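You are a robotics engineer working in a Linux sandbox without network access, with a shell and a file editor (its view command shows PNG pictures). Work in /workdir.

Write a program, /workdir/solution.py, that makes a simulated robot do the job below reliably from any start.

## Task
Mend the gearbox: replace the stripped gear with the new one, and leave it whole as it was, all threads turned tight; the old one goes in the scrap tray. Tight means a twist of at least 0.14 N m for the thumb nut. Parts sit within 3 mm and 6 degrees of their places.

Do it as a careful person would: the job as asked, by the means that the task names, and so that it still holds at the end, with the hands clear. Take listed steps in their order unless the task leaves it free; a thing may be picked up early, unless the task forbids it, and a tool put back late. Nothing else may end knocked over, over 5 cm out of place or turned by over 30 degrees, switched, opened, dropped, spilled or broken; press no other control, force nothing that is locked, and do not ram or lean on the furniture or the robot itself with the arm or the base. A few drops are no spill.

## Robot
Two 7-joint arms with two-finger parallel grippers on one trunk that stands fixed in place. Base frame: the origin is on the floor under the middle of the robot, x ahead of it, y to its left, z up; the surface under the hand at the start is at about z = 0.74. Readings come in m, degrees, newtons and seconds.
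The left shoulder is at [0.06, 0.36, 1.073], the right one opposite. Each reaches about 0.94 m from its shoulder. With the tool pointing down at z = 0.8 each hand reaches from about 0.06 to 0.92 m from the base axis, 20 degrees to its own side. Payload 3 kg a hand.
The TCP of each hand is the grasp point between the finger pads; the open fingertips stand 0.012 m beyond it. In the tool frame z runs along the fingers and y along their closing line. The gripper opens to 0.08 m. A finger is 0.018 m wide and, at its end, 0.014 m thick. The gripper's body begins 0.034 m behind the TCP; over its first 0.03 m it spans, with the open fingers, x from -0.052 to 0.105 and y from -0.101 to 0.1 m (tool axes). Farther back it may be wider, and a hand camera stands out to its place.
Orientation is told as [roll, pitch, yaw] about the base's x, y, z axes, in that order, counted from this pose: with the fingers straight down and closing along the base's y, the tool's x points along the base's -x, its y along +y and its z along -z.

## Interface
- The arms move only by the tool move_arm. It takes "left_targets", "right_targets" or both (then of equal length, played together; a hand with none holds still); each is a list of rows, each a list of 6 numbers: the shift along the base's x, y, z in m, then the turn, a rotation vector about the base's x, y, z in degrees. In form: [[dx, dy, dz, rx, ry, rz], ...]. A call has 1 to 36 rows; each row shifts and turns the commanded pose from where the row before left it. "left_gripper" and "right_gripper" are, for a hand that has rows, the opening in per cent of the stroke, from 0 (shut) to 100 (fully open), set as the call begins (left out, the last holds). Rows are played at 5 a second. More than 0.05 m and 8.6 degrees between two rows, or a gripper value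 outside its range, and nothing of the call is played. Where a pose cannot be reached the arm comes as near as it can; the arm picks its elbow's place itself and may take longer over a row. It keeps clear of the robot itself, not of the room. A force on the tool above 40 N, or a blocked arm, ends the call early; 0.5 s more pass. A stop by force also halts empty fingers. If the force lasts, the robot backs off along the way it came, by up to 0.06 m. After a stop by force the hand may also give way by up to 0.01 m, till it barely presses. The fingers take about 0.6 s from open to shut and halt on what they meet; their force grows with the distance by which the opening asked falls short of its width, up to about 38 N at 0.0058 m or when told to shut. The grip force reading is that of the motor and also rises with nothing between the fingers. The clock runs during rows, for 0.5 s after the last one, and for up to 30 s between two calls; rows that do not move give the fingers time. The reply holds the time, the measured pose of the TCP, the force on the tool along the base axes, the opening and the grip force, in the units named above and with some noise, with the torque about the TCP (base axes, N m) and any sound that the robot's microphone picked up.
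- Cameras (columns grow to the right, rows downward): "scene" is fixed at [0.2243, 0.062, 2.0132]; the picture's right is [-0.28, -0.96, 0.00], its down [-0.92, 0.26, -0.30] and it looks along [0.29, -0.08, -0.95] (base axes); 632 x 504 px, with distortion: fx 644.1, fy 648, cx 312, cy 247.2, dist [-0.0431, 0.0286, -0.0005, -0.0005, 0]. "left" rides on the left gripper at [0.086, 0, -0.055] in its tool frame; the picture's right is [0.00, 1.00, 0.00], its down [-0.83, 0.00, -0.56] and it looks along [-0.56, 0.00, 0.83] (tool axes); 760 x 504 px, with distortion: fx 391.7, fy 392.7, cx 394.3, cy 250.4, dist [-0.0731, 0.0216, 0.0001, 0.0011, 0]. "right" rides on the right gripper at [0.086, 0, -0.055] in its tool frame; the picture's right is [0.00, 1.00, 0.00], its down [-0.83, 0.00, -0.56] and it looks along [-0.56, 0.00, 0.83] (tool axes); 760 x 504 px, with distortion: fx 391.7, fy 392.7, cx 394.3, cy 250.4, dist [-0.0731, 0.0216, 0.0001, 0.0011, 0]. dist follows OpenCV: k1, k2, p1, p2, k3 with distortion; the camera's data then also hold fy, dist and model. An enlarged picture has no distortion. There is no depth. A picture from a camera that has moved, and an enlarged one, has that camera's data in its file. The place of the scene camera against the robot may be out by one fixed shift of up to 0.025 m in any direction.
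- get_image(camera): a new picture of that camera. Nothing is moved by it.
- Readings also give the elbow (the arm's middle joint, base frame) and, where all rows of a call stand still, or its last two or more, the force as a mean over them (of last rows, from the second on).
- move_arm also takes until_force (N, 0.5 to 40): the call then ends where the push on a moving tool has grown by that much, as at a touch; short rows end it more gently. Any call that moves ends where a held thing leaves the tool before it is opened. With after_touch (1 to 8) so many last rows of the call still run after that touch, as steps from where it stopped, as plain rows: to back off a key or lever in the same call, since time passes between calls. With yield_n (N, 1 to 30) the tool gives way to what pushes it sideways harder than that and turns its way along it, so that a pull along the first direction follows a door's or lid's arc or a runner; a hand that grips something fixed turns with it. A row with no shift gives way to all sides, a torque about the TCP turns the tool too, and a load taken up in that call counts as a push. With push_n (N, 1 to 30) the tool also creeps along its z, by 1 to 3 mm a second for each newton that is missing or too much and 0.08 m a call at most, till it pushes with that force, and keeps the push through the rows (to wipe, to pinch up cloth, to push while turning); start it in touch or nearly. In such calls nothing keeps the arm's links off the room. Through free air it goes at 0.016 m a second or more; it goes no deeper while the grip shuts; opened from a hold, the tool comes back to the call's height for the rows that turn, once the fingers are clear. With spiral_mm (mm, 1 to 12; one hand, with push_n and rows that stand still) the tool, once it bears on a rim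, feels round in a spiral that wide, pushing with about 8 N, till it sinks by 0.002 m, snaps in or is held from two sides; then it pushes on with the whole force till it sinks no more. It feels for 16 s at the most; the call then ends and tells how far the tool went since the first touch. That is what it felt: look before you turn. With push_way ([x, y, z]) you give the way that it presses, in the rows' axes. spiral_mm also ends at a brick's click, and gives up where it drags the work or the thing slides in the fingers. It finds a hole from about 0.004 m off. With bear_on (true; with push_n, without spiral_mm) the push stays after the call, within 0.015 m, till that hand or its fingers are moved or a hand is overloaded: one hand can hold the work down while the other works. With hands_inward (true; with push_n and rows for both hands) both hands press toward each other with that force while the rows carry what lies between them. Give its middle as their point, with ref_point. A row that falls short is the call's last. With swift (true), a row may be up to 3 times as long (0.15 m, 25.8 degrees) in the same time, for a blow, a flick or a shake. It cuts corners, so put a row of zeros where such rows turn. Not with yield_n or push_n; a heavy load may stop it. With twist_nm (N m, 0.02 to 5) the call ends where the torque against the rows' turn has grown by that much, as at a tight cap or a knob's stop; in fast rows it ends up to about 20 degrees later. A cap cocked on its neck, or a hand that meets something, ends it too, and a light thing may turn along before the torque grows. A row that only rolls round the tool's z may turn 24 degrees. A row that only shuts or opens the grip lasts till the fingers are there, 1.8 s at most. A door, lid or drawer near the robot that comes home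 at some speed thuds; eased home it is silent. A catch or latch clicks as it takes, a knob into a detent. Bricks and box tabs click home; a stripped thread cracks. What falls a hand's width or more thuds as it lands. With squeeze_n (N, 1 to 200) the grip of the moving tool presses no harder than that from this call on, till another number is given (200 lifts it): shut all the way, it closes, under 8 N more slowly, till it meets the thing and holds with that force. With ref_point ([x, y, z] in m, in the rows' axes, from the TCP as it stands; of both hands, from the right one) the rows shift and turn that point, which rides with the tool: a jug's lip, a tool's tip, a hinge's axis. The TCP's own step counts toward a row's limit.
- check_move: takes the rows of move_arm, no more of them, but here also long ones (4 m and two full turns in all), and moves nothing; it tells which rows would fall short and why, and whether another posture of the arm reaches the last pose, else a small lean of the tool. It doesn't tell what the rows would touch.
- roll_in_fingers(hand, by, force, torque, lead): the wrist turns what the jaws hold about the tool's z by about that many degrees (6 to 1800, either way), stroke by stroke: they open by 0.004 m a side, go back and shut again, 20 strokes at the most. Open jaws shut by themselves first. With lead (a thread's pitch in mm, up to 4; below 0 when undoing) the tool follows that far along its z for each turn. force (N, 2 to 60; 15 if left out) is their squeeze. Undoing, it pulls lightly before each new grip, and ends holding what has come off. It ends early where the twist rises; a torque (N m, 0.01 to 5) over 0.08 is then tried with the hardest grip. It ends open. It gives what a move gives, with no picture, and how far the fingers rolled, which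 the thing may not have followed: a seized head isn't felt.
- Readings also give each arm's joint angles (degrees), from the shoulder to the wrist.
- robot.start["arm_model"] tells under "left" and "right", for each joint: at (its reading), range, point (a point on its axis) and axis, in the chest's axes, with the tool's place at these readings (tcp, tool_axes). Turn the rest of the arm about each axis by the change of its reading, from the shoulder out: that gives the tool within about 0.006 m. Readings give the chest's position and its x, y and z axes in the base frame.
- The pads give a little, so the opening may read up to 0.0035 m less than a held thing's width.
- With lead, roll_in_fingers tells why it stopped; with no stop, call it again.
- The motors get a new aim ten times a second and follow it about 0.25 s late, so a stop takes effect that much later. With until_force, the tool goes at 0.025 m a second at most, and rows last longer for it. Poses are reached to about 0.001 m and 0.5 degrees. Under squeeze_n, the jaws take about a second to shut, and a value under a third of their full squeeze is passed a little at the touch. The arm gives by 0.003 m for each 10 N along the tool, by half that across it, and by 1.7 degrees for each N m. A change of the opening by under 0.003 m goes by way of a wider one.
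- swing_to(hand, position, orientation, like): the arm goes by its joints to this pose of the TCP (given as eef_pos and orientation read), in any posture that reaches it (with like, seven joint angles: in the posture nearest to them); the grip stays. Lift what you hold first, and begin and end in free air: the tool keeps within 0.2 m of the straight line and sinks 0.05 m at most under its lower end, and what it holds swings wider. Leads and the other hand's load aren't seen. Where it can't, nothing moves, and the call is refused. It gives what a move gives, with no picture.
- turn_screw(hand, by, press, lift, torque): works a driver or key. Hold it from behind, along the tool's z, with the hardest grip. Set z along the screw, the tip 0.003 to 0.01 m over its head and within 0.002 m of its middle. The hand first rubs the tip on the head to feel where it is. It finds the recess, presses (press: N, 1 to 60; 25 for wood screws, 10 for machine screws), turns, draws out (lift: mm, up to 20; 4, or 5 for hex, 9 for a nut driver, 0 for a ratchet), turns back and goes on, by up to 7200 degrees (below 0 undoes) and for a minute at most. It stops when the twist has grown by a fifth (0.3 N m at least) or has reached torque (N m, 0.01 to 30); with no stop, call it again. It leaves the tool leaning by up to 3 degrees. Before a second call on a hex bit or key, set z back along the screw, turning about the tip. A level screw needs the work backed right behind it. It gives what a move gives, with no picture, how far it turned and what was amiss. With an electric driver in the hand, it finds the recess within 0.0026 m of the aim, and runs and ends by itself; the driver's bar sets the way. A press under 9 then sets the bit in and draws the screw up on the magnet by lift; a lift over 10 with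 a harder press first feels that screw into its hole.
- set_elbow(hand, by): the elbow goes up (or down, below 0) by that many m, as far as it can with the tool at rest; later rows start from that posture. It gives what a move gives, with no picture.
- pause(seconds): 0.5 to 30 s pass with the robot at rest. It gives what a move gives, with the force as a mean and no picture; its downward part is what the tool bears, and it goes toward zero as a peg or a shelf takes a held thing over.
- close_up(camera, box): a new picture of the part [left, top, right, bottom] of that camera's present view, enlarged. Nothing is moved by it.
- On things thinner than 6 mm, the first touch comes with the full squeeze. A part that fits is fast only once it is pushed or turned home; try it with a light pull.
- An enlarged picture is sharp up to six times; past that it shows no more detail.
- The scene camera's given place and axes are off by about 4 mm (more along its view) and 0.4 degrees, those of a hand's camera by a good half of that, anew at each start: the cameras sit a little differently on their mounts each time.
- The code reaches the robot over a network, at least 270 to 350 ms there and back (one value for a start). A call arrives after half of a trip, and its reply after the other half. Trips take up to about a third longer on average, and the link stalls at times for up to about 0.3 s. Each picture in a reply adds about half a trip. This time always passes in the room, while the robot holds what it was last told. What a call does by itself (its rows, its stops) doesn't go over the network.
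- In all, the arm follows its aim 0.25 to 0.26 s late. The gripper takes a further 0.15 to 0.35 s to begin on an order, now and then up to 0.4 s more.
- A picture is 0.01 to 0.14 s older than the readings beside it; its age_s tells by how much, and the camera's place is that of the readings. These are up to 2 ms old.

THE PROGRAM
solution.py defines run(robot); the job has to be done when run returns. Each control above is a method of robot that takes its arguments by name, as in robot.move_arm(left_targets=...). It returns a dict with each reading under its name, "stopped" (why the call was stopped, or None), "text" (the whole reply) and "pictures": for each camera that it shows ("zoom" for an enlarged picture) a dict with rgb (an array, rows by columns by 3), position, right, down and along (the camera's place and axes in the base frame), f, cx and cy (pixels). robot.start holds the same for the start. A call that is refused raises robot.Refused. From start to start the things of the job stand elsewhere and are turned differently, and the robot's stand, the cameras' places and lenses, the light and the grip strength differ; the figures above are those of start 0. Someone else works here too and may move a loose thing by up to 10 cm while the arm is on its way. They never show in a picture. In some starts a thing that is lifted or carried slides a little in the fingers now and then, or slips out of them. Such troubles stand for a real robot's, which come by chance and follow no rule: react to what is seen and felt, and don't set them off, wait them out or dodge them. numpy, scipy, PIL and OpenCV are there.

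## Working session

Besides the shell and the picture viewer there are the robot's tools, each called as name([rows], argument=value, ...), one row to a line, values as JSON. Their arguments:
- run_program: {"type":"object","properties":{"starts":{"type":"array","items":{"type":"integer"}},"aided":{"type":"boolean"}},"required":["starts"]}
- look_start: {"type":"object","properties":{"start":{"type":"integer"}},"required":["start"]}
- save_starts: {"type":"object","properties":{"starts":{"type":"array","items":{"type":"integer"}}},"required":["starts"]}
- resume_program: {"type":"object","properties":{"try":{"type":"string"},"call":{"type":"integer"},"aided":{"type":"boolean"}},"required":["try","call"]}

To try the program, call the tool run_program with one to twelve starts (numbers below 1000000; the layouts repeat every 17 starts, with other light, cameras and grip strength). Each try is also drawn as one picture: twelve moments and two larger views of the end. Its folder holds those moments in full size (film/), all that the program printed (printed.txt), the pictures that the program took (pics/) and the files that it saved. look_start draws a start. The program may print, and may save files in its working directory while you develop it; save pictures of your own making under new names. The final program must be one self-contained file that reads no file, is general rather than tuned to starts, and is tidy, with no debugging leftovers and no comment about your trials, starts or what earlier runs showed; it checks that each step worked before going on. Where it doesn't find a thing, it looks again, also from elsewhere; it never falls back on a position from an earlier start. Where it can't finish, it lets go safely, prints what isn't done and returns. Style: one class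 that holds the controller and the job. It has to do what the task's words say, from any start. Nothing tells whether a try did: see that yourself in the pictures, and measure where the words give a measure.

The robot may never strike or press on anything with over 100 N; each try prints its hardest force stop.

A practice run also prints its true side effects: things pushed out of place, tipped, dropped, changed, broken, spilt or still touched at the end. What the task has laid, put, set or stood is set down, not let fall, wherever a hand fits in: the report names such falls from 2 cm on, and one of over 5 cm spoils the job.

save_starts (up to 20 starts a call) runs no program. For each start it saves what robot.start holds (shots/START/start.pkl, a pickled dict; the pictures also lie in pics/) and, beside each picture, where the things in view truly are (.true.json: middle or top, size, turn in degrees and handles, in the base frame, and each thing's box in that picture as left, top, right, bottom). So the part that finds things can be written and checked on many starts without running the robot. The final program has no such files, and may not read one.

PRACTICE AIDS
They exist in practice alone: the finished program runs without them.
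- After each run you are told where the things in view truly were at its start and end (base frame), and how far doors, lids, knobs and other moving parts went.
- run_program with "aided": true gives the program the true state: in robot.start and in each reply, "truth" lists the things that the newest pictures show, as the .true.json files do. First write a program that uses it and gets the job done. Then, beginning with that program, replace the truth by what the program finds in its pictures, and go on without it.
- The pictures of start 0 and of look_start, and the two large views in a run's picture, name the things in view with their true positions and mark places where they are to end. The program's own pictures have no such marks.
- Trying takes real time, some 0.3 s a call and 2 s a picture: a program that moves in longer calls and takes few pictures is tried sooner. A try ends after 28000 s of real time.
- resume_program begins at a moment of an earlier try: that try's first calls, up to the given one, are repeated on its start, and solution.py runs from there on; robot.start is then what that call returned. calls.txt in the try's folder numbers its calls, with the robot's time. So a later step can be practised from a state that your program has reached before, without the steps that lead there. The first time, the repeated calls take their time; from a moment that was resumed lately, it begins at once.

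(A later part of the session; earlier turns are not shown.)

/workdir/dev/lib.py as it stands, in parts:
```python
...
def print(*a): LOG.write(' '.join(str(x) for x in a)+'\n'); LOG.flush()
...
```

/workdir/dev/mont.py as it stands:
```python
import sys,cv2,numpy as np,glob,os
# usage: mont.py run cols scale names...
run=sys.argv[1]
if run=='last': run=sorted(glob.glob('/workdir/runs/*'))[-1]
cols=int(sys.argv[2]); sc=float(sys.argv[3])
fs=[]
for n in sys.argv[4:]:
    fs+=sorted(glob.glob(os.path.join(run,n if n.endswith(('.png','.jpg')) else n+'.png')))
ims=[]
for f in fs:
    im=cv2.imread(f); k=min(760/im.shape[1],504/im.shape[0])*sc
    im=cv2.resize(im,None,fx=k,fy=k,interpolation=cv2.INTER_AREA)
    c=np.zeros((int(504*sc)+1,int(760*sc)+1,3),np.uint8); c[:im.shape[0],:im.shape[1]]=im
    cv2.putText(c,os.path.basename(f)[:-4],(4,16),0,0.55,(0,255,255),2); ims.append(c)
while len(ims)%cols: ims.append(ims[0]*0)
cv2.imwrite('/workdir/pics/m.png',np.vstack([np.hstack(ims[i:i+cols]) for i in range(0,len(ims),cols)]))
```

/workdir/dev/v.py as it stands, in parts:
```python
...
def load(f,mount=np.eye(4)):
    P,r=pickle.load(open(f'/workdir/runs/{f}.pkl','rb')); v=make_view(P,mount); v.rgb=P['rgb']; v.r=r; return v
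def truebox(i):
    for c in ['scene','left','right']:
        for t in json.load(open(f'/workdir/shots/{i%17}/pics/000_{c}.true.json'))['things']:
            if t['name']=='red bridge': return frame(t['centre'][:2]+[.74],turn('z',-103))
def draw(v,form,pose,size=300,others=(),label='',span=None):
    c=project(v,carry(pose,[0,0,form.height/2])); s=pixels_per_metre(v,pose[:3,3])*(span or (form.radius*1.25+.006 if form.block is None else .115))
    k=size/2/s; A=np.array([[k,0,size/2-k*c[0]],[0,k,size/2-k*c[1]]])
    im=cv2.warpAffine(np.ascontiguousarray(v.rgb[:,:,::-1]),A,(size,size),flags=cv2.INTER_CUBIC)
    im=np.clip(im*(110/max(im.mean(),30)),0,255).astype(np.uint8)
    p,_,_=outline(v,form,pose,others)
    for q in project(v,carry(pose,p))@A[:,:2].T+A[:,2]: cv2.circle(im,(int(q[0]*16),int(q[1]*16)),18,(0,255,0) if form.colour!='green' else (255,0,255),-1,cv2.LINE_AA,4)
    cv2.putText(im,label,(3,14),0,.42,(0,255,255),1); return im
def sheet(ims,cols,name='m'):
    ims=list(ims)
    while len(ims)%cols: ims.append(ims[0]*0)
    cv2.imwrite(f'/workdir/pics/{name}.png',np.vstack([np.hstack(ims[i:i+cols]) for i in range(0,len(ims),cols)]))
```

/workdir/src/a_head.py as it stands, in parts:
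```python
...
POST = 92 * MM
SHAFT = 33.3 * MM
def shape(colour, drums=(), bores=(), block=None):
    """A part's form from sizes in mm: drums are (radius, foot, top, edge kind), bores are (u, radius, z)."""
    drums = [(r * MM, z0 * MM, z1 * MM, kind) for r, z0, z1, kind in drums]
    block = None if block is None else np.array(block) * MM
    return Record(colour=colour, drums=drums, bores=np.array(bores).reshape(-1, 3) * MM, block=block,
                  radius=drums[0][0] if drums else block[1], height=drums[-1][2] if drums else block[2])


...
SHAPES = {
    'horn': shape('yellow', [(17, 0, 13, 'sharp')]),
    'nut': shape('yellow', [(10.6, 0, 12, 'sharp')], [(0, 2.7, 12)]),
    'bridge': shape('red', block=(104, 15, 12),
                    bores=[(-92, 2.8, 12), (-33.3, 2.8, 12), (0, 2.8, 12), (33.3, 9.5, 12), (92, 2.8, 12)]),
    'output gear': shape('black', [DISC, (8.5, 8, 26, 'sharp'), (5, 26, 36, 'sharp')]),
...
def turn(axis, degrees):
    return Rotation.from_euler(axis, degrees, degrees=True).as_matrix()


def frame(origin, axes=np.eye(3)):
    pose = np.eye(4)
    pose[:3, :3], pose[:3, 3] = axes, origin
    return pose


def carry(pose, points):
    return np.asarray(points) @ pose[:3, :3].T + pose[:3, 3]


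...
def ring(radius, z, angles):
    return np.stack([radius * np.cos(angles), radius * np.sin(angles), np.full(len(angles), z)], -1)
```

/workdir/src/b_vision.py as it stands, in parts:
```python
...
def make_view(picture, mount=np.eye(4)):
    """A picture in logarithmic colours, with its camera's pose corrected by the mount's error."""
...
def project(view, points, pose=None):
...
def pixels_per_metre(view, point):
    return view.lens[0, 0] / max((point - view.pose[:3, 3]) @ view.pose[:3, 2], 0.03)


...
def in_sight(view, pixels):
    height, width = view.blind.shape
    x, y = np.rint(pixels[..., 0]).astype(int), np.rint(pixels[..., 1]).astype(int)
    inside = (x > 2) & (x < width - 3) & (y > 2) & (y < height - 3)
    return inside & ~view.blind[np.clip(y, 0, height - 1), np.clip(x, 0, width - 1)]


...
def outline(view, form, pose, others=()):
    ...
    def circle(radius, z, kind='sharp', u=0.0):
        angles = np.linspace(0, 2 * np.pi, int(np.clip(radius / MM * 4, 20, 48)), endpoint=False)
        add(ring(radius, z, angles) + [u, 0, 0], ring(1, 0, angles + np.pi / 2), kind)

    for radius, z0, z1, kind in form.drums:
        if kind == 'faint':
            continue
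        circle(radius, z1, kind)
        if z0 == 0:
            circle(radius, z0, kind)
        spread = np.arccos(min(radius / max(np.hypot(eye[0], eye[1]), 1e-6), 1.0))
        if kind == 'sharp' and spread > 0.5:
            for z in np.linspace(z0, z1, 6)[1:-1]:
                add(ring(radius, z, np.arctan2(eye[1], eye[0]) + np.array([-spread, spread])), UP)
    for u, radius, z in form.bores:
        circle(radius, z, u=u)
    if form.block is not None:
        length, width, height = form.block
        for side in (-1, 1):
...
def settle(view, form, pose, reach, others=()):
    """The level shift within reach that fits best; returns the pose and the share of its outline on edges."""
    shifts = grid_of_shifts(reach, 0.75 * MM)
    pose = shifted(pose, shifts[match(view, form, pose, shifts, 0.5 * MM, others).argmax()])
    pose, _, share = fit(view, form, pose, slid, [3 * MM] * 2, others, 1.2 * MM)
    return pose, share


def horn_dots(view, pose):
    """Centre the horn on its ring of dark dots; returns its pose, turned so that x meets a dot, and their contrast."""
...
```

View /workdir/pics/m.png

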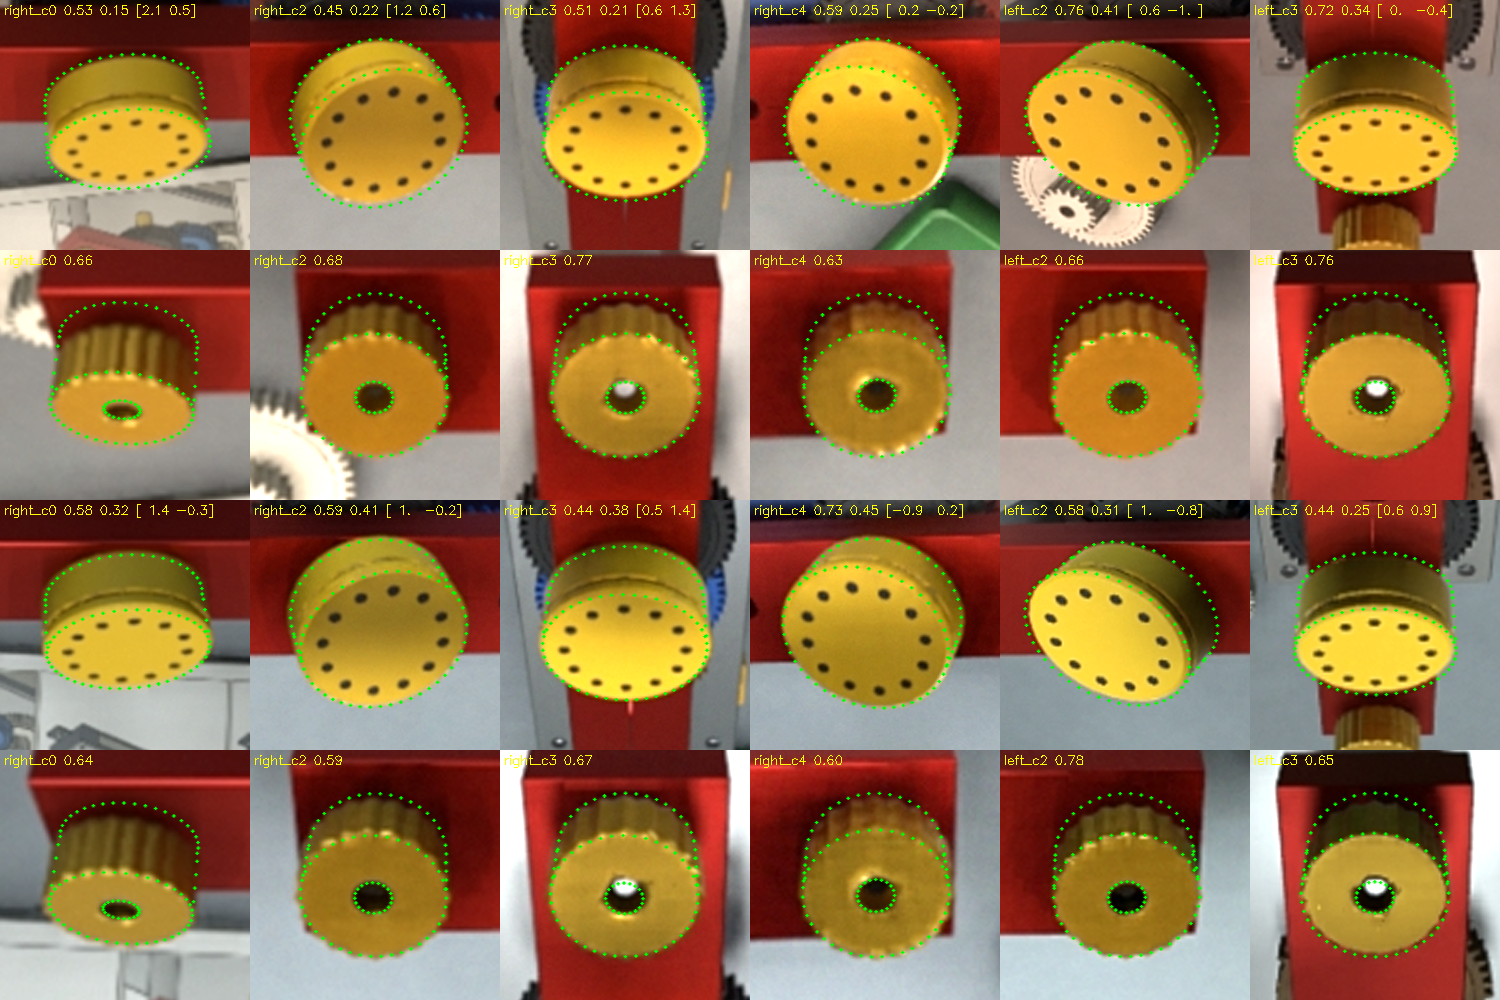

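```bash
cd /workdir; sed -i "s/'horn': shape('yellow', \[(17, 0, 13, 'sharp')\])/'horn': shape('yellow', [(16.4, 0, 13, 'sharp')])/; s/'nut': shape('yellow', \[(10.6, 0, 12, 'sharp')\]/'nut': shape('yellow', [(7, 0, 2.5, 'faint'), (10.5, 2.5, 12, 'sharp')]/" src/a_head.py
python - <<'E'
import re
s=open('/workdir/src/b_vision.py').read()
s=s.replace("""        if z0 == 0:
            circle(radius, z0, kind)
""","""        if radius == form.radius:
            circle(radius, z0, kind)
""")
open('/workdir/src/b_vision.py','w').write(s)
s=open('/workdir/src/a_head.py').read()
s=s.replace("radius=drums[0][0] if drums else block[1]","radius=max(drums)[0] if drums else block[1]")
open('/workdir/src/a_head.py','w').write(s)
E
cat > dev/t4.py <<'E'
exec(open('/workdir/dev/v.py').read())
def small(x): return frame(x[:3],Rotation.from_rotvec(x[3:6]).as_matrix())
D={}
for s in (0,3,4,5,9,14):
  box=truebox(s); D[s]=[]
  for h in ('left','right'):
    for c in ('c0','c1','c2','c3','c4','c5','survey'):
      v=load(f'012_start{s}/{h}_{c}')
      for i,(n,u,z) in enumerate((('horn',SHAFT,.079),('nut',-POST,.076),('nut',POST,.076))):
        f=SHAPES[n]; p0=box@frame([u,0,z]); px=project(v,carry(p0,ring(f.radius,f.height,np.arange(8)*.785)))
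        if not in_sight(v,px).all(): continue
        p,sh=settle(v,f,p0,.007); k=1
        if n=='horn': p,k=horn_dots(v,p)
        if sh<.4 or k<.1: continue
        D[s].append((h,c,i,v.given,v.lens,v.dist,project(v,carry(p,[0,0,f.height])),pixels_per_metre(v,p[:3,3]),sh,k))
pickle.dump(D,open('/tmp/D.pkl','wb'))
E
python dev/t4.py
cat > dev/t5.py <<'E'
exec(open('/workdir/dev/v.py').read())
def small(x): return frame(x[:3],Rotation.from_rotvec(x[3:6]).as_matrix())
D=pickle.load(open('/tmp/D.pkl','rb'))
def solve(s,use,free=1e-6,zs=.005,show=False):
  M=[m for m in D[s] if m[1] in use]; box=truebox(s)
  sp=np.array(([.002]*3+[.004]*3)*2+[.01,.01,zs,.05]+[free]*3)
  def res(y,raw=False):
    x=y*sp; B=frame(box[:3,3]+x[12:15],turn('z',np.degrees(x[15]))@box[:3,:3]); out=[]
    pts=[[SHAFT+x[16],0,.092+x[17]],[-POST-x[18],0,.088],[POST+x[18],0,.088]]
    for h,c,i,g,L,d,px,ppm,sh,k in M:
      v=Record(lens=L,dist=d,pose=g@small(x[:6] if h=='left' else x[6:12]))
      e=project(v,carry(B,pts[i]))-px
      out+=list(e/ppm*1e3 if raw else e/np.hypot(.3,ppm*.0001))
    return np.r_[out,y] if not raw else np.array(out).reshape(-1,2)
  r=least_squares(res,np.zeros(len(sp)),loss='soft_l1',f_scale=2); x=r.x*sp; sd=np.sqrt(np.diag(np.linalg.inv(r.jac.T@r.jac)))*sp
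  e=res(r.x,True)
  print(s,len(M),'L',x[:3]*1e3,np.degrees(x[3:6]),'R',x[6:9]*1e3,np.degrees(x[9:12]),'box',x[12:15]*1e3,np.degrees(x[15]).round(2),'dims',x[16:]*1e3,'rms',np.sqrt((e**2).mean()).round(2),'sdz',(sd[14]*1e3).round(2))
  if show:
    for m,q in zip(M,e): print('   ',m[:3],q,round(m[8],2),round(m[9],2))
for s in D: solve(s,('c0','c1','c2','c3','c4','c5','survey'),.002,show=s==4)
print()
for s in D: solve(s,('c0','c2','c3','c4'))
E
python dev/t5.py
```

```text
0 34 L [-0.01  1.89 -1.33] [-0.27  0.12 -0.12] R [-1.8  -0.44 -0.56] [-0.22 -0.14  0.19] box [ 0.25  0.69 -0.84] 0.25 dims [-0.48  0.24 -0.52] rms 0.27 sdz 0.26
3 38 L [-0.91 -0.82 -0.34] [-0.04  0.25 -0.23] R [ 1.78 -0.55  1.95] [-0.42  0.14  0.14] box [ 0.29  0.27 -0.72] 0.49 dims [-0.52  0.36 -0.22] rms 0.2 sdz 0.25
4 37 L [-0.37  1.03  4.6 ] [-0.05 -0.02 -0.16] R [-1.75  0.88 -0.46] [-0.1   0.17  0.09] box [ 0.44  0.16 -0.93] 0.48 dims [-0.37  0.49 -0.24] rms 0.15 sdz 0.22
    ('left', 'c0', 0) [0.03 0.06] 0.7 0.24
    ('left', 'c0', 1) [-0.1   0.01] 0.78 1
    ('left', 'c0', 2) [0.19 0.03] 0.65 1
    ('left', 'c1', 0) [-0.16  0.04] 0.62 0.39
    ('left', 'c1', 1) [-0.05  0.07] 0.83 1
    ('left', 'c1', 2) [-0.04  0.07] 0.9 1
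    ('left', 'c2', 0) [0.14 0.03] 0.59 0.41
    ('left', 'c2', 1) [ 0.07 -0.01] 0.73 1
    ('left', 'c3', 0) [-0.02  0.07] 0.57 0.34
    ('left', 'c3', 1) [-0.02 -0.09] 0.81 1
    ('left', 'c3', 2) [-0.02 -0.16] 0.88 1
    ('left', 'c4', 0) [ 0.01 -0.01] 0.66 0.42
    ('left', 'c4', 1) [-0.06 -0.07] 0.76 1
    ('left', 'c5', 0) [0.21 0.02] 0.67 0.13
    ('left', 'c5', 1) [0.14 0.11] 0.86 1
    ('left', 'c5', 2) [0.22 0.04] 0.91 1
    ('left', 'survey', 0) [-0.18 -0.16] 0.71 0.14
    ('left', 'survey', 1) [-0.37 -0.  ] 0.94 1
    ('left', 'survey', 2) [-0.11 -0.14] 0.91 1
    ('right', 'c0', 0) [-0.08 -0.37] 0.73 0.15
    ('right', 'c0', 1) [ 0.06 -0.  ] 0.66 1
    ('right', 'c0', 2) [-0.09 -0.01] 0.7 1
    ('right', 'c1', 0) [-0.07 -0.1 ] 0.73 0.23
    ('right', 'c1', 1) [-0.2  -0.09] 0.78 1
    ('right', 'c1', 2) [-0.24 -0.13] 0.86 1
    ('right', 'c2', 0) [0.23 0.02] 0.57 0.22
    ('right', 'c2', 2) [0.34 0.01] 0.81 1
    ('right', 'c3', 0) [-0.06  0.04] 0.58 0.21
    ('right', 'c3', 1) [0.   0.45] 0.6 1
    ('right', 'c3', 2) [-0.16 -0.01] 0.81 1
    ('right', 'c4', 0) [0.03 0.29] 0.58 0.25
    ('right', 'c4', 2) [0.06 0.08] 0.77 1
    ('right', 'c5', 0) [ 0.2  -0.26] 0.75 0.11
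    ('right', 'c5', 1) [ 0.13 -0.09] 0.84 1
    ('right', 'c5', 2) [ 0.11 -0.2 ] 0.91 1
    ('right', 'survey', 1) [-0.02  0.14] 0.77 1
    ('right', 'survey', 2) [-0.06  0.27] 0.85 1
5 38 L [ 1.66 -1.39  3.48] [-0.13  0.19 -0.39] R [ 1.96 -3.15  0.52] [-0.26  0.36 -0.32] box [ 0.33  0.06 -1.23] 0.5 dims [-0.49  0.43 -0.27] rms 0.24 sdz 0.23
9 37 L [ 0.93  0.25 -0.4 ] [-0.07  0.16 -0.2 ] R [ 3.65 -0.57  6.19] [ 0.2   0.04 -0.01] box [ 0.27  0.21 -1.1 ] 0.52 dims [-0.46  0.42 -0.21] rms 0.24 sdz 0.25
14 36 L [0.14 1.64 0.78] [ 0.01 -0.1   0.13] R [-1.    0.19  0.11] [-0.3  -0.02  0.27] box [-0.57  0.4  -0.76] 0.0 dims [-0.22  0.45 -0.01] rms 0.3 sdz 0.26

0 18 L [ 0.36  2.3  -1.98] [-0.19  0.02 -0.12] R [-2.18 -0.98 -0.87] [-0.48 -0.01  0.27] box [ 0.42  0.96 -0.26] 0.17 dims [-0.  0. -0.] rms 0.38 sdz 0.46
3 20 L [-1.06 -1.18 -0.45] [-0.05  0.28 -0.27] R [ 1.19 -1.04  2.34] [-0.5   0.34  0.17] box [ 0.37  0.39 -0.95] 0.52 dims [-0.  0. -0.] rms 0.24 sdz 0.42
4 20 L [-0.48  1.13  4.13] [-0.08  0.02 -0.18] R [-2.25  0.27 -0.31] [-0.4   0.33  0.12] box [ 0.47  0.18 -0.38] 0.49 dims [-0.  0. -0.] rms 0.22 sdz 0.4
5 20 L [ 1.3  -1.25  2.94] [-0.18  0.31 -0.48] R [ 0.96 -3.15  0.72] [-0.39  0.69 -0.38] box [ 0.41  0.19 -0.53] 0.58 dims [-0.  0. -0.] rms 0.25 sdz 0.41
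9 19 L [ 0.29  0.4  -1.13] [-0.07  0.35 -0.32] R [ 2.67 -0.92  6.4 ] [-0.03  0.32 -0.08] box [ 0.37  0.22 -0.54] 0.65 dims [-0.  0. -0.] rms 0.26 sdz 0.41
14 20 L [0.98 2.1  0.39] [ 0.03 -0.35  0.18] R [-0.73 -0.46  0.21] [-0.62 -0.1   0.41] box [-0.54  0.47 -0.06] -0.15 dims [-0.  0.  0.] rms 0.19 sdz 0.41
```

```bash
cd /workdir; cat > dev/t5.py <<'E'
exec(open('/workdir/dev/v.py').read())
def small(x): return frame(x[:3],Rotation.from_rotvec(x[3:6]).as_matrix())
D=pickle.load(open('/tmp/D.pkl','rb'))
def solve(s,use,free=1e-6,zs=.005,show=False,ff=1e-7):
  M=[m for m in D[s] if m[1] in use]; box=truebox(s)
  sp=np.array(([.002,.002,.004]+[.005]*3)*2+[.01,.01,zs,.05]+[free]*3+[ff]*2)
  def res(y,raw=False):
    x=y*sp; B=frame(box[:3,3]+x[12:15],turn('z',np.degrees(x[15]))@box[:3,:3]); out=[]
    pts=[[.0329+x[16],0,.0918+x[17]],[-.0918-x[18],0,.0874],[.0918+x[18],0,.0874]]
    for h,c,i,g,L,d,px,ppm,sh,k in M:
      L=L.copy(); L[:2,:2]*=1+x[19+(h=='right')]
      v=Record(lens=L,dist=d,pose=g@small(x[:6] if h=='left' else x[6:12]))
      e=project(v,carry(B,pts[i]))-px
      out+=list(e/ppm*1e3 if raw else e/np.hypot(.3,ppm*.0001))
    return np.r_[out,y] if not raw else np.array(out).reshape(-1,2)
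  r=least_squares(res,np.zeros(len(sp)),loss='soft_l1',f_scale=2); x=r.x*sp; sd=np.sqrt(np.diag(np.linalg.inv(r.jac.T@r.jac)))*sp
  e=res(r.x,True)
  print(s,len(M),'L',x[:3]*1e3,np.degrees(x[3:6]),'R',x[6:9]*1e3,np.degrees(x[9:12]),'box',x[12:15]*1e3,np.degrees(x[15]).round(2),'dims',x[16:19]*1e3,'f%',x[19:]*100,'rms',np.sqrt((e**2).mean()).round(2))
  if show:
    for m,q in zip(M,e): print('   ',m[:3],q,round(m[8],2),round(m[9],2))
for s in D: solve(s,('c0','c1','c2','c3','c4','c5','survey'),.002,ff=.02,show=s==14)
print()
for s in D: solve(s,('c0','c2','c3','c4','c5','survey'))
E
python dev/t5.py
```

```text
0 34 L [ 0.    1.87 -1.53] [-0.28  0.12 -0.12] R [-1.77 -0.37 -0.23] [-0.2  -0.16  0.2 ] box [ 0.26  0.69 -0.19] 0.25 dims [-0.05 -0.16 -0.32] f% [ 0.07 -0.16] rms 0.27
3 38 L [-1.02 -0.65  0.39] [ 0.01  0.28 -0.23] R [ 1.77 -0.55  1.88] [-0.42  0.15  0.14] box [ 0.29  0.27 -0.09] 0.49 dims [-0.14 -0.05 -0.02] f% [-0.36  0.02] rms 0.18
4 37 L [-0.45  1.11  5.1 ] [-0.02  0.   -0.17] R [-1.77  0.83 -0.75] [-0.12  0.17  0.09] box [ 0.44  0.16 -0.35] 0.49 dims [-0.    0.08 -0.04] f% [-0.23  0.13] rms 0.13
5 38 L [ 1.55 -1.22  4.05] [-0.09  0.22 -0.39] R [ 2.07 -2.95  1.35] [-0.21  0.32 -0.32] box [ 0.34  0.05 -0.57] 0.5 dims [-0.08 -0.   -0.08] f% [-0.31 -0.41] rms 0.23
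9 37 L [0.8  0.42 0.52] [-0.    0.19 -0.2 ] R [ 3.59 -0.7   5.64] [ 0.16  0.06 -0.01] box [ 0.27  0.21 -0.53] 0.53 dims [-0.11  0.01 -0.01] f% [-0.43  0.27] rms 0.21
14 36 L [0.24 1.48 0.11] [-0.03 -0.12  0.13] R [-0.95  0.25  0.7 ] [-0.28 -0.03  0.27] box [-0.56  0.41 -0.21] -0.0 dims [0.23 0.07 0.18] f% [ 0.33 -0.23] rms 0.29
    ('left', 'c0', 0) [-0.24  0.03] 0.51 0.14
    ('left', 'c0', 1) [-0.11 -0.6 ] 0.78 1
    ('left', 'c0', 2) [-0.17  0.22] 0.6 1
    ('left', 'c1', 0) [ 0.04 -0.54] 0.64 0.26
    ('left', 'c1', 1) [ 0.2 -0.2] 0.85 1
    ('left', 'c1', 2) [ 0.26 -0.32] 0.77 1
    ('left', 'c2', 0) [-0.31 -0.22] 0.59 0.26
    ('left', 'c2', 1) [0.14 0.07] 0.82 1
    ('left', 'c3', 0) [-0.33 -0.1 ] 0.68 0.2
    ('left', 'c3', 1) [0.05 0.16] 0.93 1
    ('left', 'c3', 2) [0.27 0.02] 0.62 1
    ('left', 'c4', 0) [-0.3   0.46] 0.77 0.29
    ('left', 'c4', 1) [0.24 0.34] 0.87 1
    ('left', 'c5', 1) [ 0.08 -0.23] 0.82 1
    ('left', 'c5', 2) [ 0.19 -0.1 ] 0.84 1
    ('left', 'survey', 1) [0.74 0.56] 0.94 1
    ('left', 'survey', 2) [-0.08  0.52] 0.86 1
    ('right', 'c0', 0) [0.08 0.09] 0.68 0.21
    ('right', 'c0', 1) [-0.23  0.  ] 0.73 1
    ('right', 'c0', 2) [ 0.07 -0.  ] 0.73 1
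    ('right', 'c1', 0) [0.03 0.16] 0.62 0.35
    ('right', 'c1', 1) [0.02 0.46] 0.82 1
    ('right', 'c1', 2) [0.1  0.16] 0.91 1
    ('right', 'c2', 0) [0.01 0.07] 0.69 0.32
    ('right', 'c2', 2) [ 0.06 -0.03] 0.84 1
    ('right', 'c3', 0) [-0.2  0.1] 0.66 0.28
    ('right', 'c3', 1) [-0.48  0.55] 0.69 1
    ('right', 'c3', 2) [-0.27 -0.13] 0.84 1
    ('right', 'c4', 0) [ 0.07 -0.17] 0.67 0.34
    ('right', 'c4', 2) [ 0.2  -0.38] 0.88 1
    ('right', 'c5', 0) [0.12 0.03] 0.76 0.2
    ('right', 'c5', 1) [-0.07  0.32] 0.78 1
    ('right', 'c5', 2) [0.26 0.05] 0.89 1
    ('right', 'survey', 0) [ 0.05 -0.64] 0.63 0.16
    ('right', 'survey', 1) [-0.04 -0.43] 0.87 1
    ('right', 'survey', 2) [ 0.28 -0.85] 0.92 1

0 28 L [-0.04  2.09 -1.61] [-0.23  0.12 -0.17] R [-1.85 -0.32 -1.1 ] [-0.19 -0.13  0.2 ] box [ 0.28  0.78 -0.19] 0.25 dims [-0. -0. -0.] f% [-0. -0.] rms 0.29
3 32 L [-0.98 -1.13 -0.21] [-0.02  0.26 -0.21] R [ 1.79 -0.85  2.22] [-0.41  0.15  0.14] box [ 0.3   0.3  -0.66] 0.49 dims [-0.  0. -0.] f% [-0.  0.] rms 0.15
4 31 L [-0.34  1.02  4.62] [-0.06 -0.02 -0.15] R [-1.73  0.91 -0.55] [-0.1   0.18  0.11] box [ 0.42  0.13 -0.26] 0.47 dims [ 0.  0. -0.] f% [-0.  0.] rms 0.15
5 32 L [ 1.66 -1.17  3.18] [-0.14  0.2  -0.39] R [ 1.91 -2.9   0.16] [-0.26  0.38 -0.29] box [ 0.31  0.09 -0.23] 0.5 dims [-0.  0. -0.] f% [-0. -0.] rms 0.23
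9 31 L [ 0.96  0.16 -0.45] [-0.06  0.15 -0.19] R [ 3.6  -0.63  6.37] [0.2  0.05 0.01] box [ 0.29  0.21 -0.62] 0.53 dims [-0.  0. -0.] f% [-0.  0.] rms 0.25
14 30 L [0.02 1.8  0.88] [ 0.01 -0.1   0.09] R [-0.93  0.31 -0.07] [-0.28 -0.03  0.22] box [-0.65  0.36 -0.03] 0.02 dims [0. 0. 0.] f% [ 0. -0.] rms 0.29
```

```bash
cd /workdir; for r in 003 004 006 007 008 009 011; do echo $r $(cd runs/${r}_start0; ls *.pkl | sed 's/.pkl//'); done; python dev/mont.py runs/009_start0 4 0.52 new2 new3 new5 spacersleeve0 sl2 sl3 sl5 bluegear0 blue2 blue5 outputgear0 out2 out5 redbridge0 br2 br5 thumbnut0 nut2 nut3 nut5
```

```text
003 a b c d e
004 horn n0 n1 n2 n3 n9
006 br0 br1 br2 br3 br4 g0 g0z g1 g1z nutlaid
007 blue1 blue2 blue3 g1 g1z g2 out1 out2 out3 sl1 sl2 sl3 st1 st2 st3
008 hand0 hand1 hand2 new0 new1 new2 x
009 blue2 blue3 blue4 blue5 bluegear0 br2 br3 br5 new2 new3 new4 new5 nut2 nut3 nut4 out2 out3 out5 outputgear0 redbridge0 sl2 sl3 sl4 sl5 spacersleeve0 thumbnut0
011 a horn2 horn3 roundhorn0
```

View /workdir/pics/m.png

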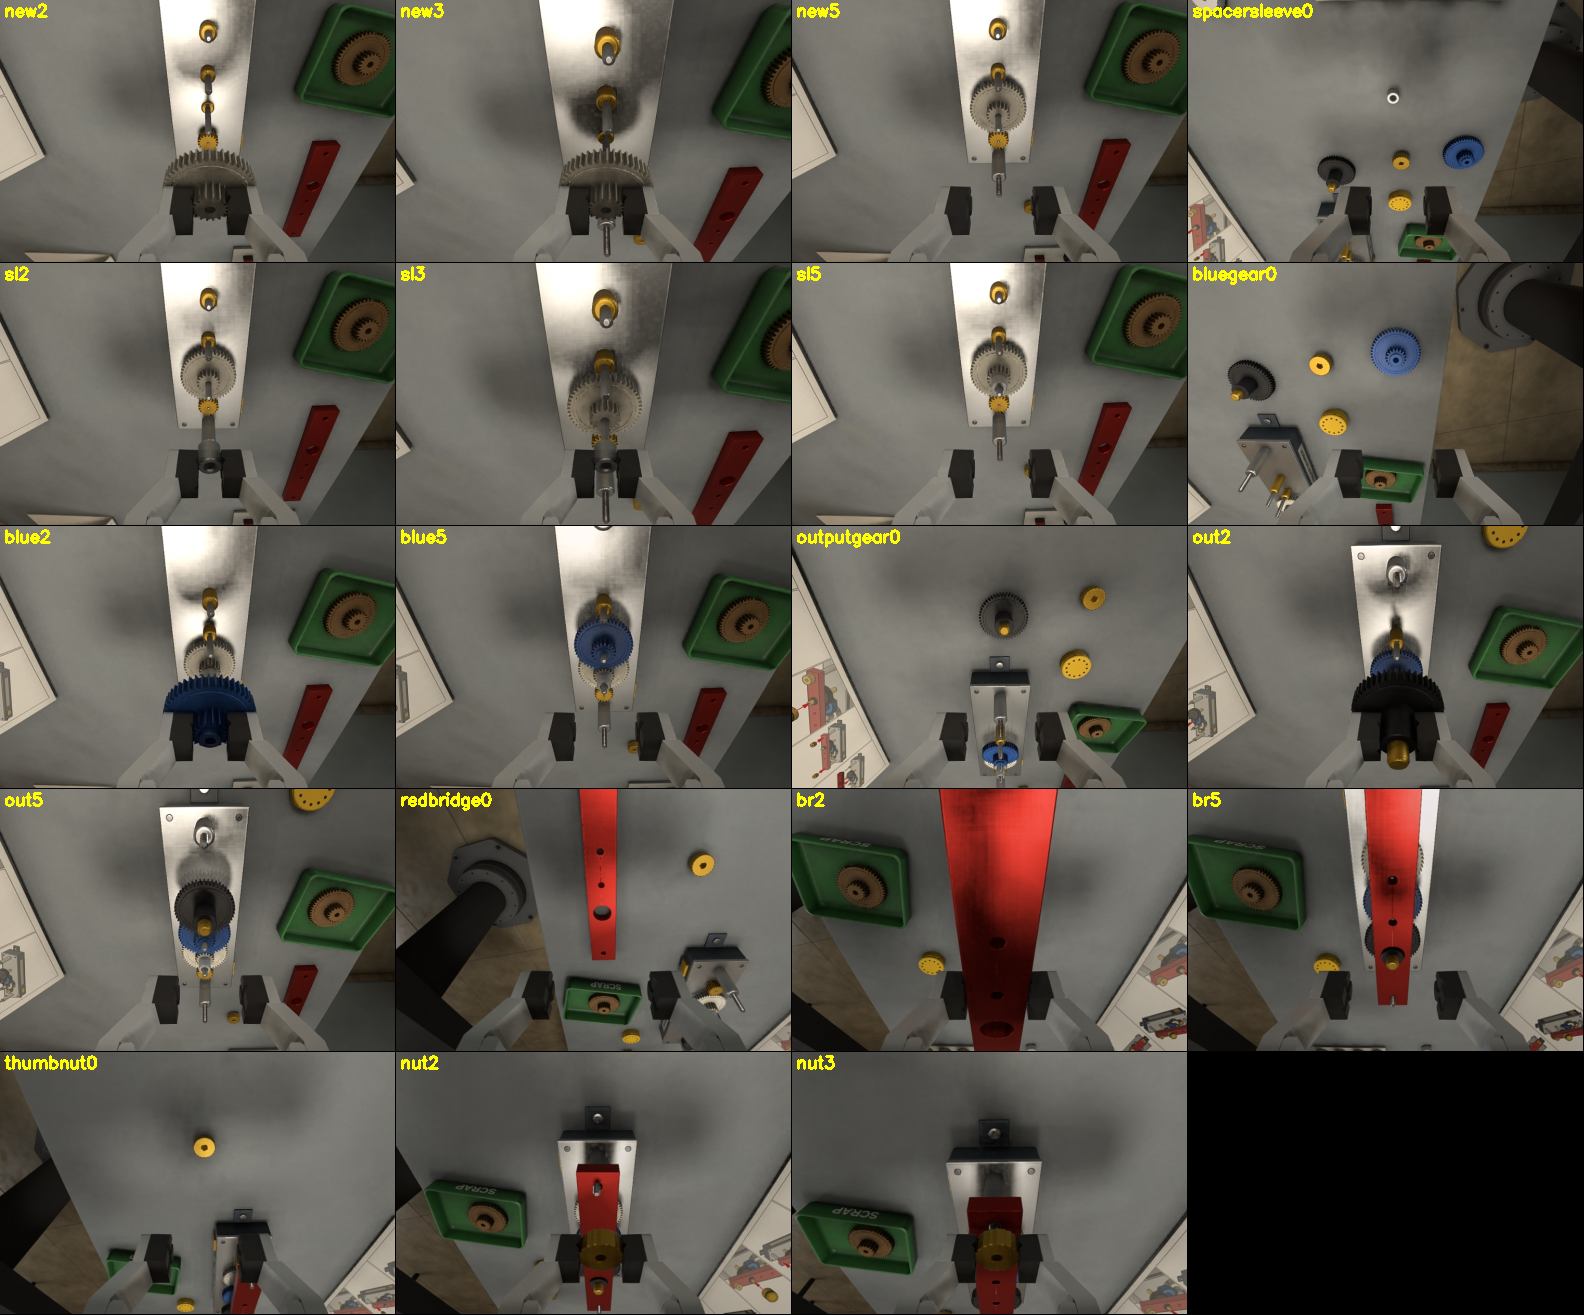

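```bash
cd /workdir; grep truth runs/009_start0/log.txt | cut -c1-170 | head -40; grep truth runs/011_start0/log.txt | cut -c1-170; cat runs/010_start0/log.txt | cut -c1-170 | tail -32
```

```text
  truth new2 new gear [-33.    0.6 866. ] y23.0 t1
  truth new3 new gear [-34.    0.4 819. ] y21.0 t4
  truth new4 new gear [-32.8  -0.4 781. ] y21.0 t2
  truth new5 new gear [-32.8  -0.4 781. ] y21.0 t0
  truth spacersleeve0 spacer sleeve [290.2 -78.7 746. ] y-103.0 t0
  truth sl2 spacer sleeve [-28.6  -0.5 868. ] y-102.0 t3
  truth sl3 spacer sleeve [-34.    0.4 816. ] y-102.0 t2
  truth sl4 spacer sleeve [-32.8  -0.4 797. ] y-102.0 t2
  truth sl5 spacer sleeve [-32.8  -0.4 796. ] y-101.0 t0
  truth bluegear0 blue gear [ 211.7 -165.6  750. ] y-96.0 t0
  truth blue2 blue gear [ -3.4   1.3 868. ] y-96.0 t0
  truth blue3 blue gear [  0.   0. 799.] y-96.0 t0
  truth blue4 blue gear [  0.   0. 793.] y-96.0 t0
  truth blue5 blue gear [  0.   0. 792.] y-96.0 t0
  truth outputgear0 output gear [179.4  -3.7 758. ] y-104.0 t0
  truth out2 output gear [ 34.7   0.8 876. ] y-104.0 t1
  truth out3 output gear [ 33.   -0.6 810. ] y-104.0 t0
  truth out5 output gear [ 33.   -0.6 810. ] y-104.0 t0
  truth redbridge0 red bridge [-197.9 -147.3  746. ] y-101.0 t0
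  truth br2 red bridge [  0.   0. 875.] y-103.0 t0
  truth br3 red bridge [  0.   0. 810.] y-103.0 t0
  truth br5 red bridge [  0.   0. 810.] y-103.0 t0
  truth thumbnut0 thumb nut [-219.2  -50.6  746. ] y-139.0 t0; thumb nut [201.2 -89.  746. ] y-103.0 t0
  truth nut2 thumb nut [-91.9   2.4 868. ] y-139.0 t0; thumb nut [201.2 -89.  746. ] y-103.0 t0
  truth nut3 thumb nut [-92.6   1.2 831. ] y-139.0 t0; thumb nut [201.2 -89.  746. ] y-103.0 t0
  truth nut4 thumb nut [-92.2  -0.8 827. ] y-139.0 t0; thumb nut [201.2 -89.  746. ] y-103.0 t0
  truth a thumb nut [-92.2  -0.8 823. ] y147.0 t0; thumb nut [201.2 -89.  746. ] y-103.0 t0
  truth a thumb nut [-92.2  -0.8 823. ] y-140.0 t0; thumb nut [201.2 -89.  746. ] y-103.0 t0
  truth a thumb nut [-92.2  -0.8 822. ] y-68.0 t0; thumb nut [201.2 -89.  746. ] y-103.0 t0
  truth a thumb nut [-92.2  -0.8 822. ] y-146.0 t0; thumb nut [201.2 -89.  746. ] y-103.0 t0
  truth a thumb nut [-92.2  -0.8 822. ] y-162.0 t0; thumb nut [201.2 -89.  746. ] y-103.0 t0
  truth a thumb nut [-92.2  -0.8 822. ] y-176.0 t0; thumb nut [201.2 -89.  746. ] y-103.0 t0
  truth a thumb nut [-92.2  -0.8 822. ] y172.0 t0; thumb nut [201.2 -89.  746. ] y-103.0 t0
  truth a thumb nut [-92.2  -0.8 822. ] y171.0 t0; thumb nut [201.2 -89.  746. ] y-103.0 t0
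  truth a thumb nut [-92.2  -0.8 822. ] y171.0 t0; thumb nut [201.2 -89.  746. ] y-103.0 t0
  truth roundhorn0 round horn [119.9 -88.3 746. ] y-105.0 t0
  truth horn2 round horn [ 30.8  -0.1 870. ] y-45.0 t0
  truth horn3 round horn [ 32.8   0.4 826. ] y-45.0 t0
  truth a round horn [ 32.8   0.4 826. ] y-45.0 t0
  truth a round horn [ 32.8   0.4 826. ] y-45.0 t0
  truth a round horn [ 32.8   0.4 826. ] y-45.0 t0
  truth a round horn [ 32.8   0.4 826. ] y-45.0 t1
  truth a round horn [ 32.8   0.4 826. ] y-45.0 t1
  truth a round horn [ 32.8   0.4 829. ] y-45.0 t0
roll 852.8 l [-92.1   0.6 830.1] y76.8 F[-1 -1  1] T-0.03 w30.4 
grip 854.1 l [-91.8  -0.6 829.8] y76.6 F[-1 -3  2] T0.03 w20.6 
roll 857.3 l [-92.2  -0.6 829.5] y148.5 F[ 0 -2  0] T0.02 w20.6 
  truth a thumb nut [-92.2  -0.8 825. ] y77.0 t0
grip 859.2 l [-92.2  -0.6 829.5] y148.7 F[0 0 1] T0.0 w30.2 
roll 862.4 l [-92.2   0.8 830. ] y77.0 F[ 1  0 -1] T0.01 w30.2 
grip 863.8 l [-92.   -0.5 830.3] y76.5 F[ 0 -3  1] T0.02 w20.7 
roll 867.0 l [-92.   -0.6 829.7] y148.2 F[ 1 -5  4] T-0.07 w20.7 
  truth a thumb nut [-92.2  -0.8 824. ] y149.0 t0
grip 869.3 l [-92.   -0.5 829.7] y148.1 F[-1  1  1] T0.0 w30.4 
roll 872.5 l [-93.2   0.1 828.2] y77.2 F[-1  1  2] T-0.01 w30.4 
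grip 873.7 l [-92.9  -0.3 827.8] y76.8 F[ 0  0 -1] T0.1 w29.5 
roll 874.7 l [-92.9  -0.6 829.4] y76.3 F[-1 -5  3] T0.0 w21.0 row 2 (left hand): the torque grew by the amount asked; the commanded pose is now the meas
  truth a thumb nut [-92.2  -0.8 824. ] y154.0 t0
  truth a thumb nut [-92.2  -0.8 824. ] y154.0 t0
pause 877.4 l [-92.9  -0.6 829.4] y76.1 F[-1 -4  3] T0.0 w21.0 
step 879.2 l [-93.   -0.5 829.4] y72.2 F[-1 -5  4] T0.03 w21.0 
step 881.0 l [-93.   -0.4 829.3] y68.1 F[-1 -4  2] T0.0 w21.0 
step 882.8 l [-93.1  -0.5 829.3] y64.3 F[-1 -5  4] T0.02 w21.0 
  truth a thumb nut [-92.2  -0.8 824. ] y141.0 t0
step 885.1 l [-93.1  -0.4 829.3] y60.3 F[ 0 -1  2] T-0.01 w21.0 
step 886.9 l [-93.1  -0.3 829.2] y56.2 F[ 2 -1  3] T0.03 w20.7 
step 888.7 l [-93.2  -0.2 829.2] y52.1 F[ 0 -1  3] T0.04 w20.7 
  truth a thumb nut [-92.2  -0.8 824. ] y127.0 t0
step 891.0 l [-93.1  -0.1 829.2] y48.4 F[2 0 2] T0.03 w20.7 
step 892.8 l [-93.1   0.2 829.1] y44.0 F[-1 -1  3] T0.01 w20.7 
step 894.6 l [-93.    0.2 829.1] y40.3 F[2 0 3] T0.02 w20.7 
  truth a thumb nut [-92.2  -0.8 824. ] y115.0 t0
step 896.9 l [-93.    0.2 829.1] y36.2 F[ 1 -1  2] T0.01 w20.7 
step 898.7 l [-92.9   0.3 829.1] y32.3 F[0 0 2] T0.05 w20.7 
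step 900.4 l [-92.9   0.3 829.1] y28.2 F[ 0 -2  4] T0.0 w20.7 
  truth a thumb nut [-92.2  -0.8 824. ] y102.0 t0
```

```bash
cd /workdir; cat > dev/t6.py <<'E'
exec(open('/workdir/dev/v.py').read())
def small(x): return frame(np.array(x[:3])*1e-3,Rotation.from_rotvec(x[3:6],degrees=True).as_matrix())
MT={'right':small([-1.8,-.4,-.8,-.2,-.14,.2]),'left':small([0,2,-1.5,-.25,.12,-.14])}
box=frame([.675,-.001,.74],turn('z',-103))
def tcp(r,h): return frame(r[h+'_eef_pos'],Rotation.from_euler('xyz',r[h+'_orientation'],degrees=True).as_matrix()@TOOL_DOWN)
ims=[]
for f,h,n,uv in [('009_start0/bluegear0','right','blue gear',(211.7,-165.6)),('009_start0/outputgear0','right','output gear',(179.4,-3.7)),('009_start0/spacersleeve0','right','sleeve',(290.2,-78.7)),
   ('009_start0/thumbnut0','left','nut',(-219.2,-50.6)),('011_start0/roundhorn0','right','horn',(119.9,-88.3)),('008_start0/new0','right','new gear',(133,82))]:
    v=load(f,MT[h]); p,sh=settle(v,SHAPES[n],box@frame([uv[0]*MM,uv[1]*MM,0]),.008)
    ims.append(draw(v,SHAPES[n],p,260,label=f'{sh:.2f} {(np.linalg.inv(box)@p)[:2,3]*1e3-uv}'))
for f,h,n,uvz in [('009_start0/blue5','right','blue gear',(0,0,42)),('009_start0/out5','right','output gear',(33,0,52)),('009_start0/sl5','right','sleeve',(-33,0,50)),
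   ('007_start0/g2','right','stripped gear',(-33,0,32)),('011_start0/horn3','right','horn',(33,0,79)),('009_start0/new5','right','new gear',(-33,0,32))]:
    v=load(f,MT[h]); p,sh=settle(v,SHAPES[n],box@frame(np.array(uvz)*MM),.003)
    ims.append(draw(v,SHAPES[n],p,260,label=f'{sh:.2f} {(np.linalg.inv(box)@p)[:2,3]*1e3-uvz[:2]}'))
for f,h,n,g in [('009_start0/blue2','right','blue gear',21.5),('009_start0/out2','right','output gear',23.5),('009_start0/sl2','right','sleeve',13.5),
   ('009_start0/nut2','left','nut',14),('011_start0/horn2','right','horn',14.5),('009_start0/new2','right','new gear',21.5)]:
    v=load(f,MT[h]); T=tcp(v.r,h); p0=T@frame([0,0,g*MM],TOOL_DOWN)
    ims.append(draw(v,SHAPES[n],p0,260,label=f'{(np.linalg.inv(box)@T)[:3,3]*1e3}'))
sheet(ims,6)
E
python dev/t6.py
```

```text
(no output)
```

View /workdir/pics/m.png

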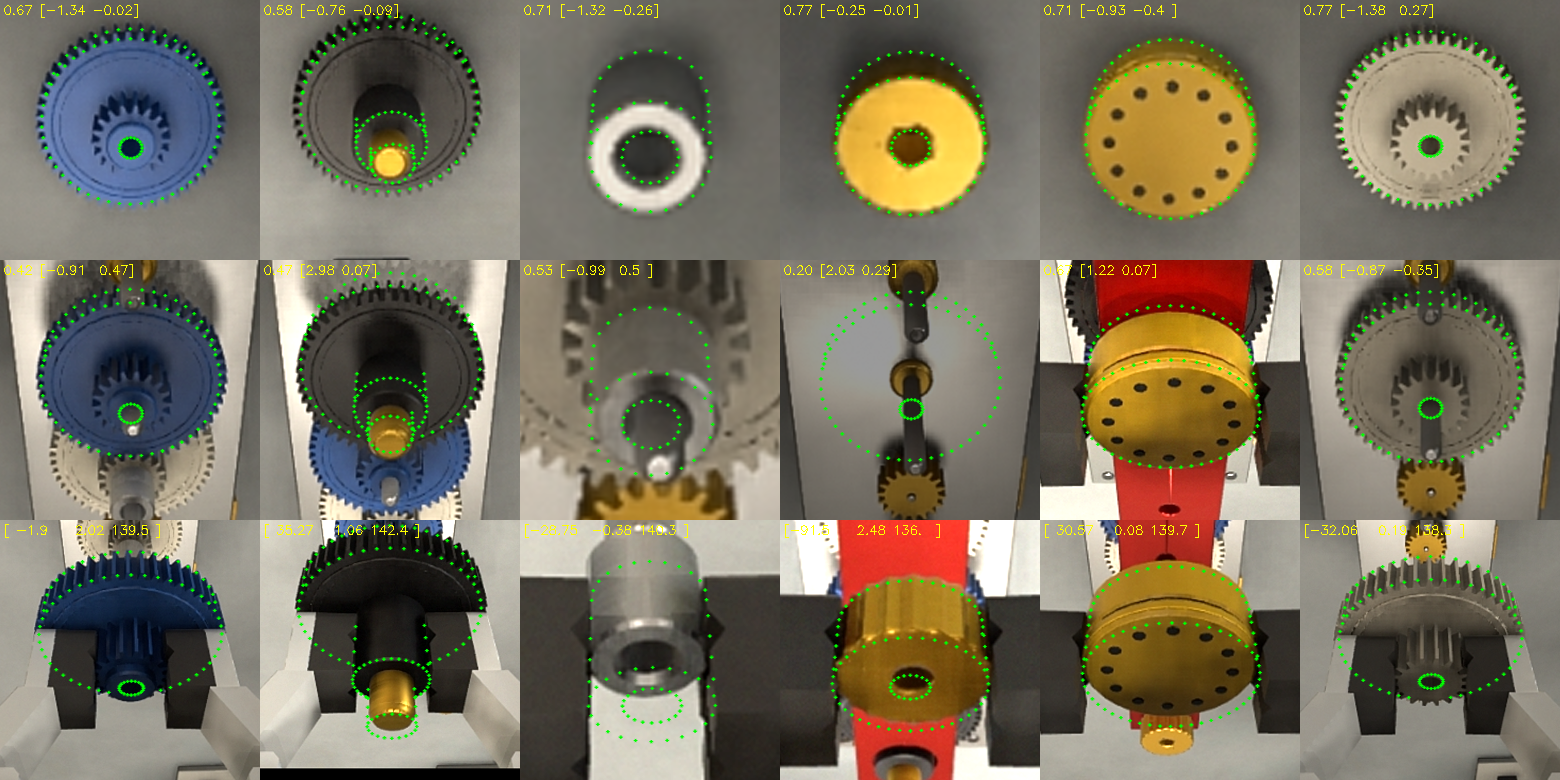

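```bash
cd /workdir; for r in 003 009 012; do cat runs/${r}_start0/pics/000_right.json | tr -d ' \n' | cut -c1-400; echo; done; python - <<'E'
import pickle,numpy as np,glob
exec(open('/workdir/dev/v.py').read())
def tcp(r,h): return frame(r[h+'_eef_pos'],Rotation.from_euler('xyz',r[h+'_orientation'],degrees=True).as_matrix()@TOOL_DOWN)
for f in sorted(glob.glob('runs/012_start0/right_*.pkl'))+sorted(glob.glob('runs/009_start0/*0.pkl'))[:3]:
    P,r=pickle.load(open(f,'rb')); v=make_view(P); M=np.linalg.inv(tcp(r,'right'))@v.given
    print(f[-22:],M[:3,3]*1e3,Rotation.from_matrix(M[:3,:3]).as_euler('xyz',degrees=True),P.get('age_s'),[k for k in P if k!='rgb'][:0], P['position'],P['along'])
E
```

```text
{"position":[0.5264,-0.2632,1.0717],"right":[0.0007,1.0,0.0011],"down":[0.8271,-0.0012,0.5621],"along":[0.5621,0.0005,-0.8271],"f":391.7,"cx":394.3,"cy":250.4,"fy":392.7,"dist":[-0.0731,0.0216,0.0001,0.0011,0],"model":"radial","age_s":0.04}


{"position":[0.5264,-0.2632,1.0717],"right":[0.0007,1.0,0.0011],"down":[0.8271,-0.0012,0.5621],"along":[0.5621,0.0005,-0.8271],"f":391.7,"cx":394.3,"cy":250.4,"fy":392.7,"dist":[-0.0731,0.0216,0.0001,0.0011,0],"model":"radial","age_s":0.04}

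12_start0/right_c0.pkl [ 86.1    1.11 -53.79] [-34.24   0.12  89.96] 0.024 [] [ 0.51 -0.03  0.92] [ 0.81 -0.18 -0.56]
12_start0/right_c1.pkl [ 85.18   1.1  -54.05] [-34.2    0.1   90.12] 0.021 [] [ 0.59 -0.06  1.02] [ 0.33 -0.07 -0.94]
12_start0/right_c2.pkl [ 85.64   0.8  -53.9 ] [-34.19  -0.02  89.99] 0.042 [] [ 0.57 -0.06  0.97] [ 0.55 -0.13 -0.83]
12_start0/right_c3.pkl [ 84.66   0.06 -54.16] [-34.32   0.03  90.28] 0.038 [] [ 0.64 -0.17  0.94] [ 0.13  0.54 -0.83]
12_start0/right_c4.pkl [ 85.8   -1.04 -53.71] [-34.19  -0.06  89.94] 0.044 [] [ 0.73 -0.1   0.97] [-0.55  0.14 -0.83]
12_start0/right_c5.pkl [ 84.41  -0.48 -54.79] [-34.18  -0.03  89.85] 0.027 [] [ 0.51 -0.26  1.05] [ 0.13  0.55 -0.82]
tart0/right_survey.pkl [ 85.     0.9  -54.95] [-33.95   0.09  89.85] 0.04 [] [ 0.36 -0.15  1.11] [ 0.55 -0.13 -0.83]
9_start0/bluegear0.pkl [ 84.71  -0.06 -54.35] [-34.24   0.01  90.11] 0.019 [] [ 0.45 -0.25  0.93] [ 0.13  0.55 -0.83]
start0/outputgear0.pkl [ 84.37  -0.24 -54.15] [-34.07   0.06  90.08] 0.03 [] [ 0.62 -0.26  0.94] [ 0.13  0.55 -0.83]
_start0/redbridge0.pkl [-583.5    55.32   12.57] [-34.03  -0.03 -90.29] 0.05 [] [0.59 0.31 0.93] [-0.12 -0.55 -0.83]cat: runs/009_start0/pics/000_right.json: No such file or directory
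```

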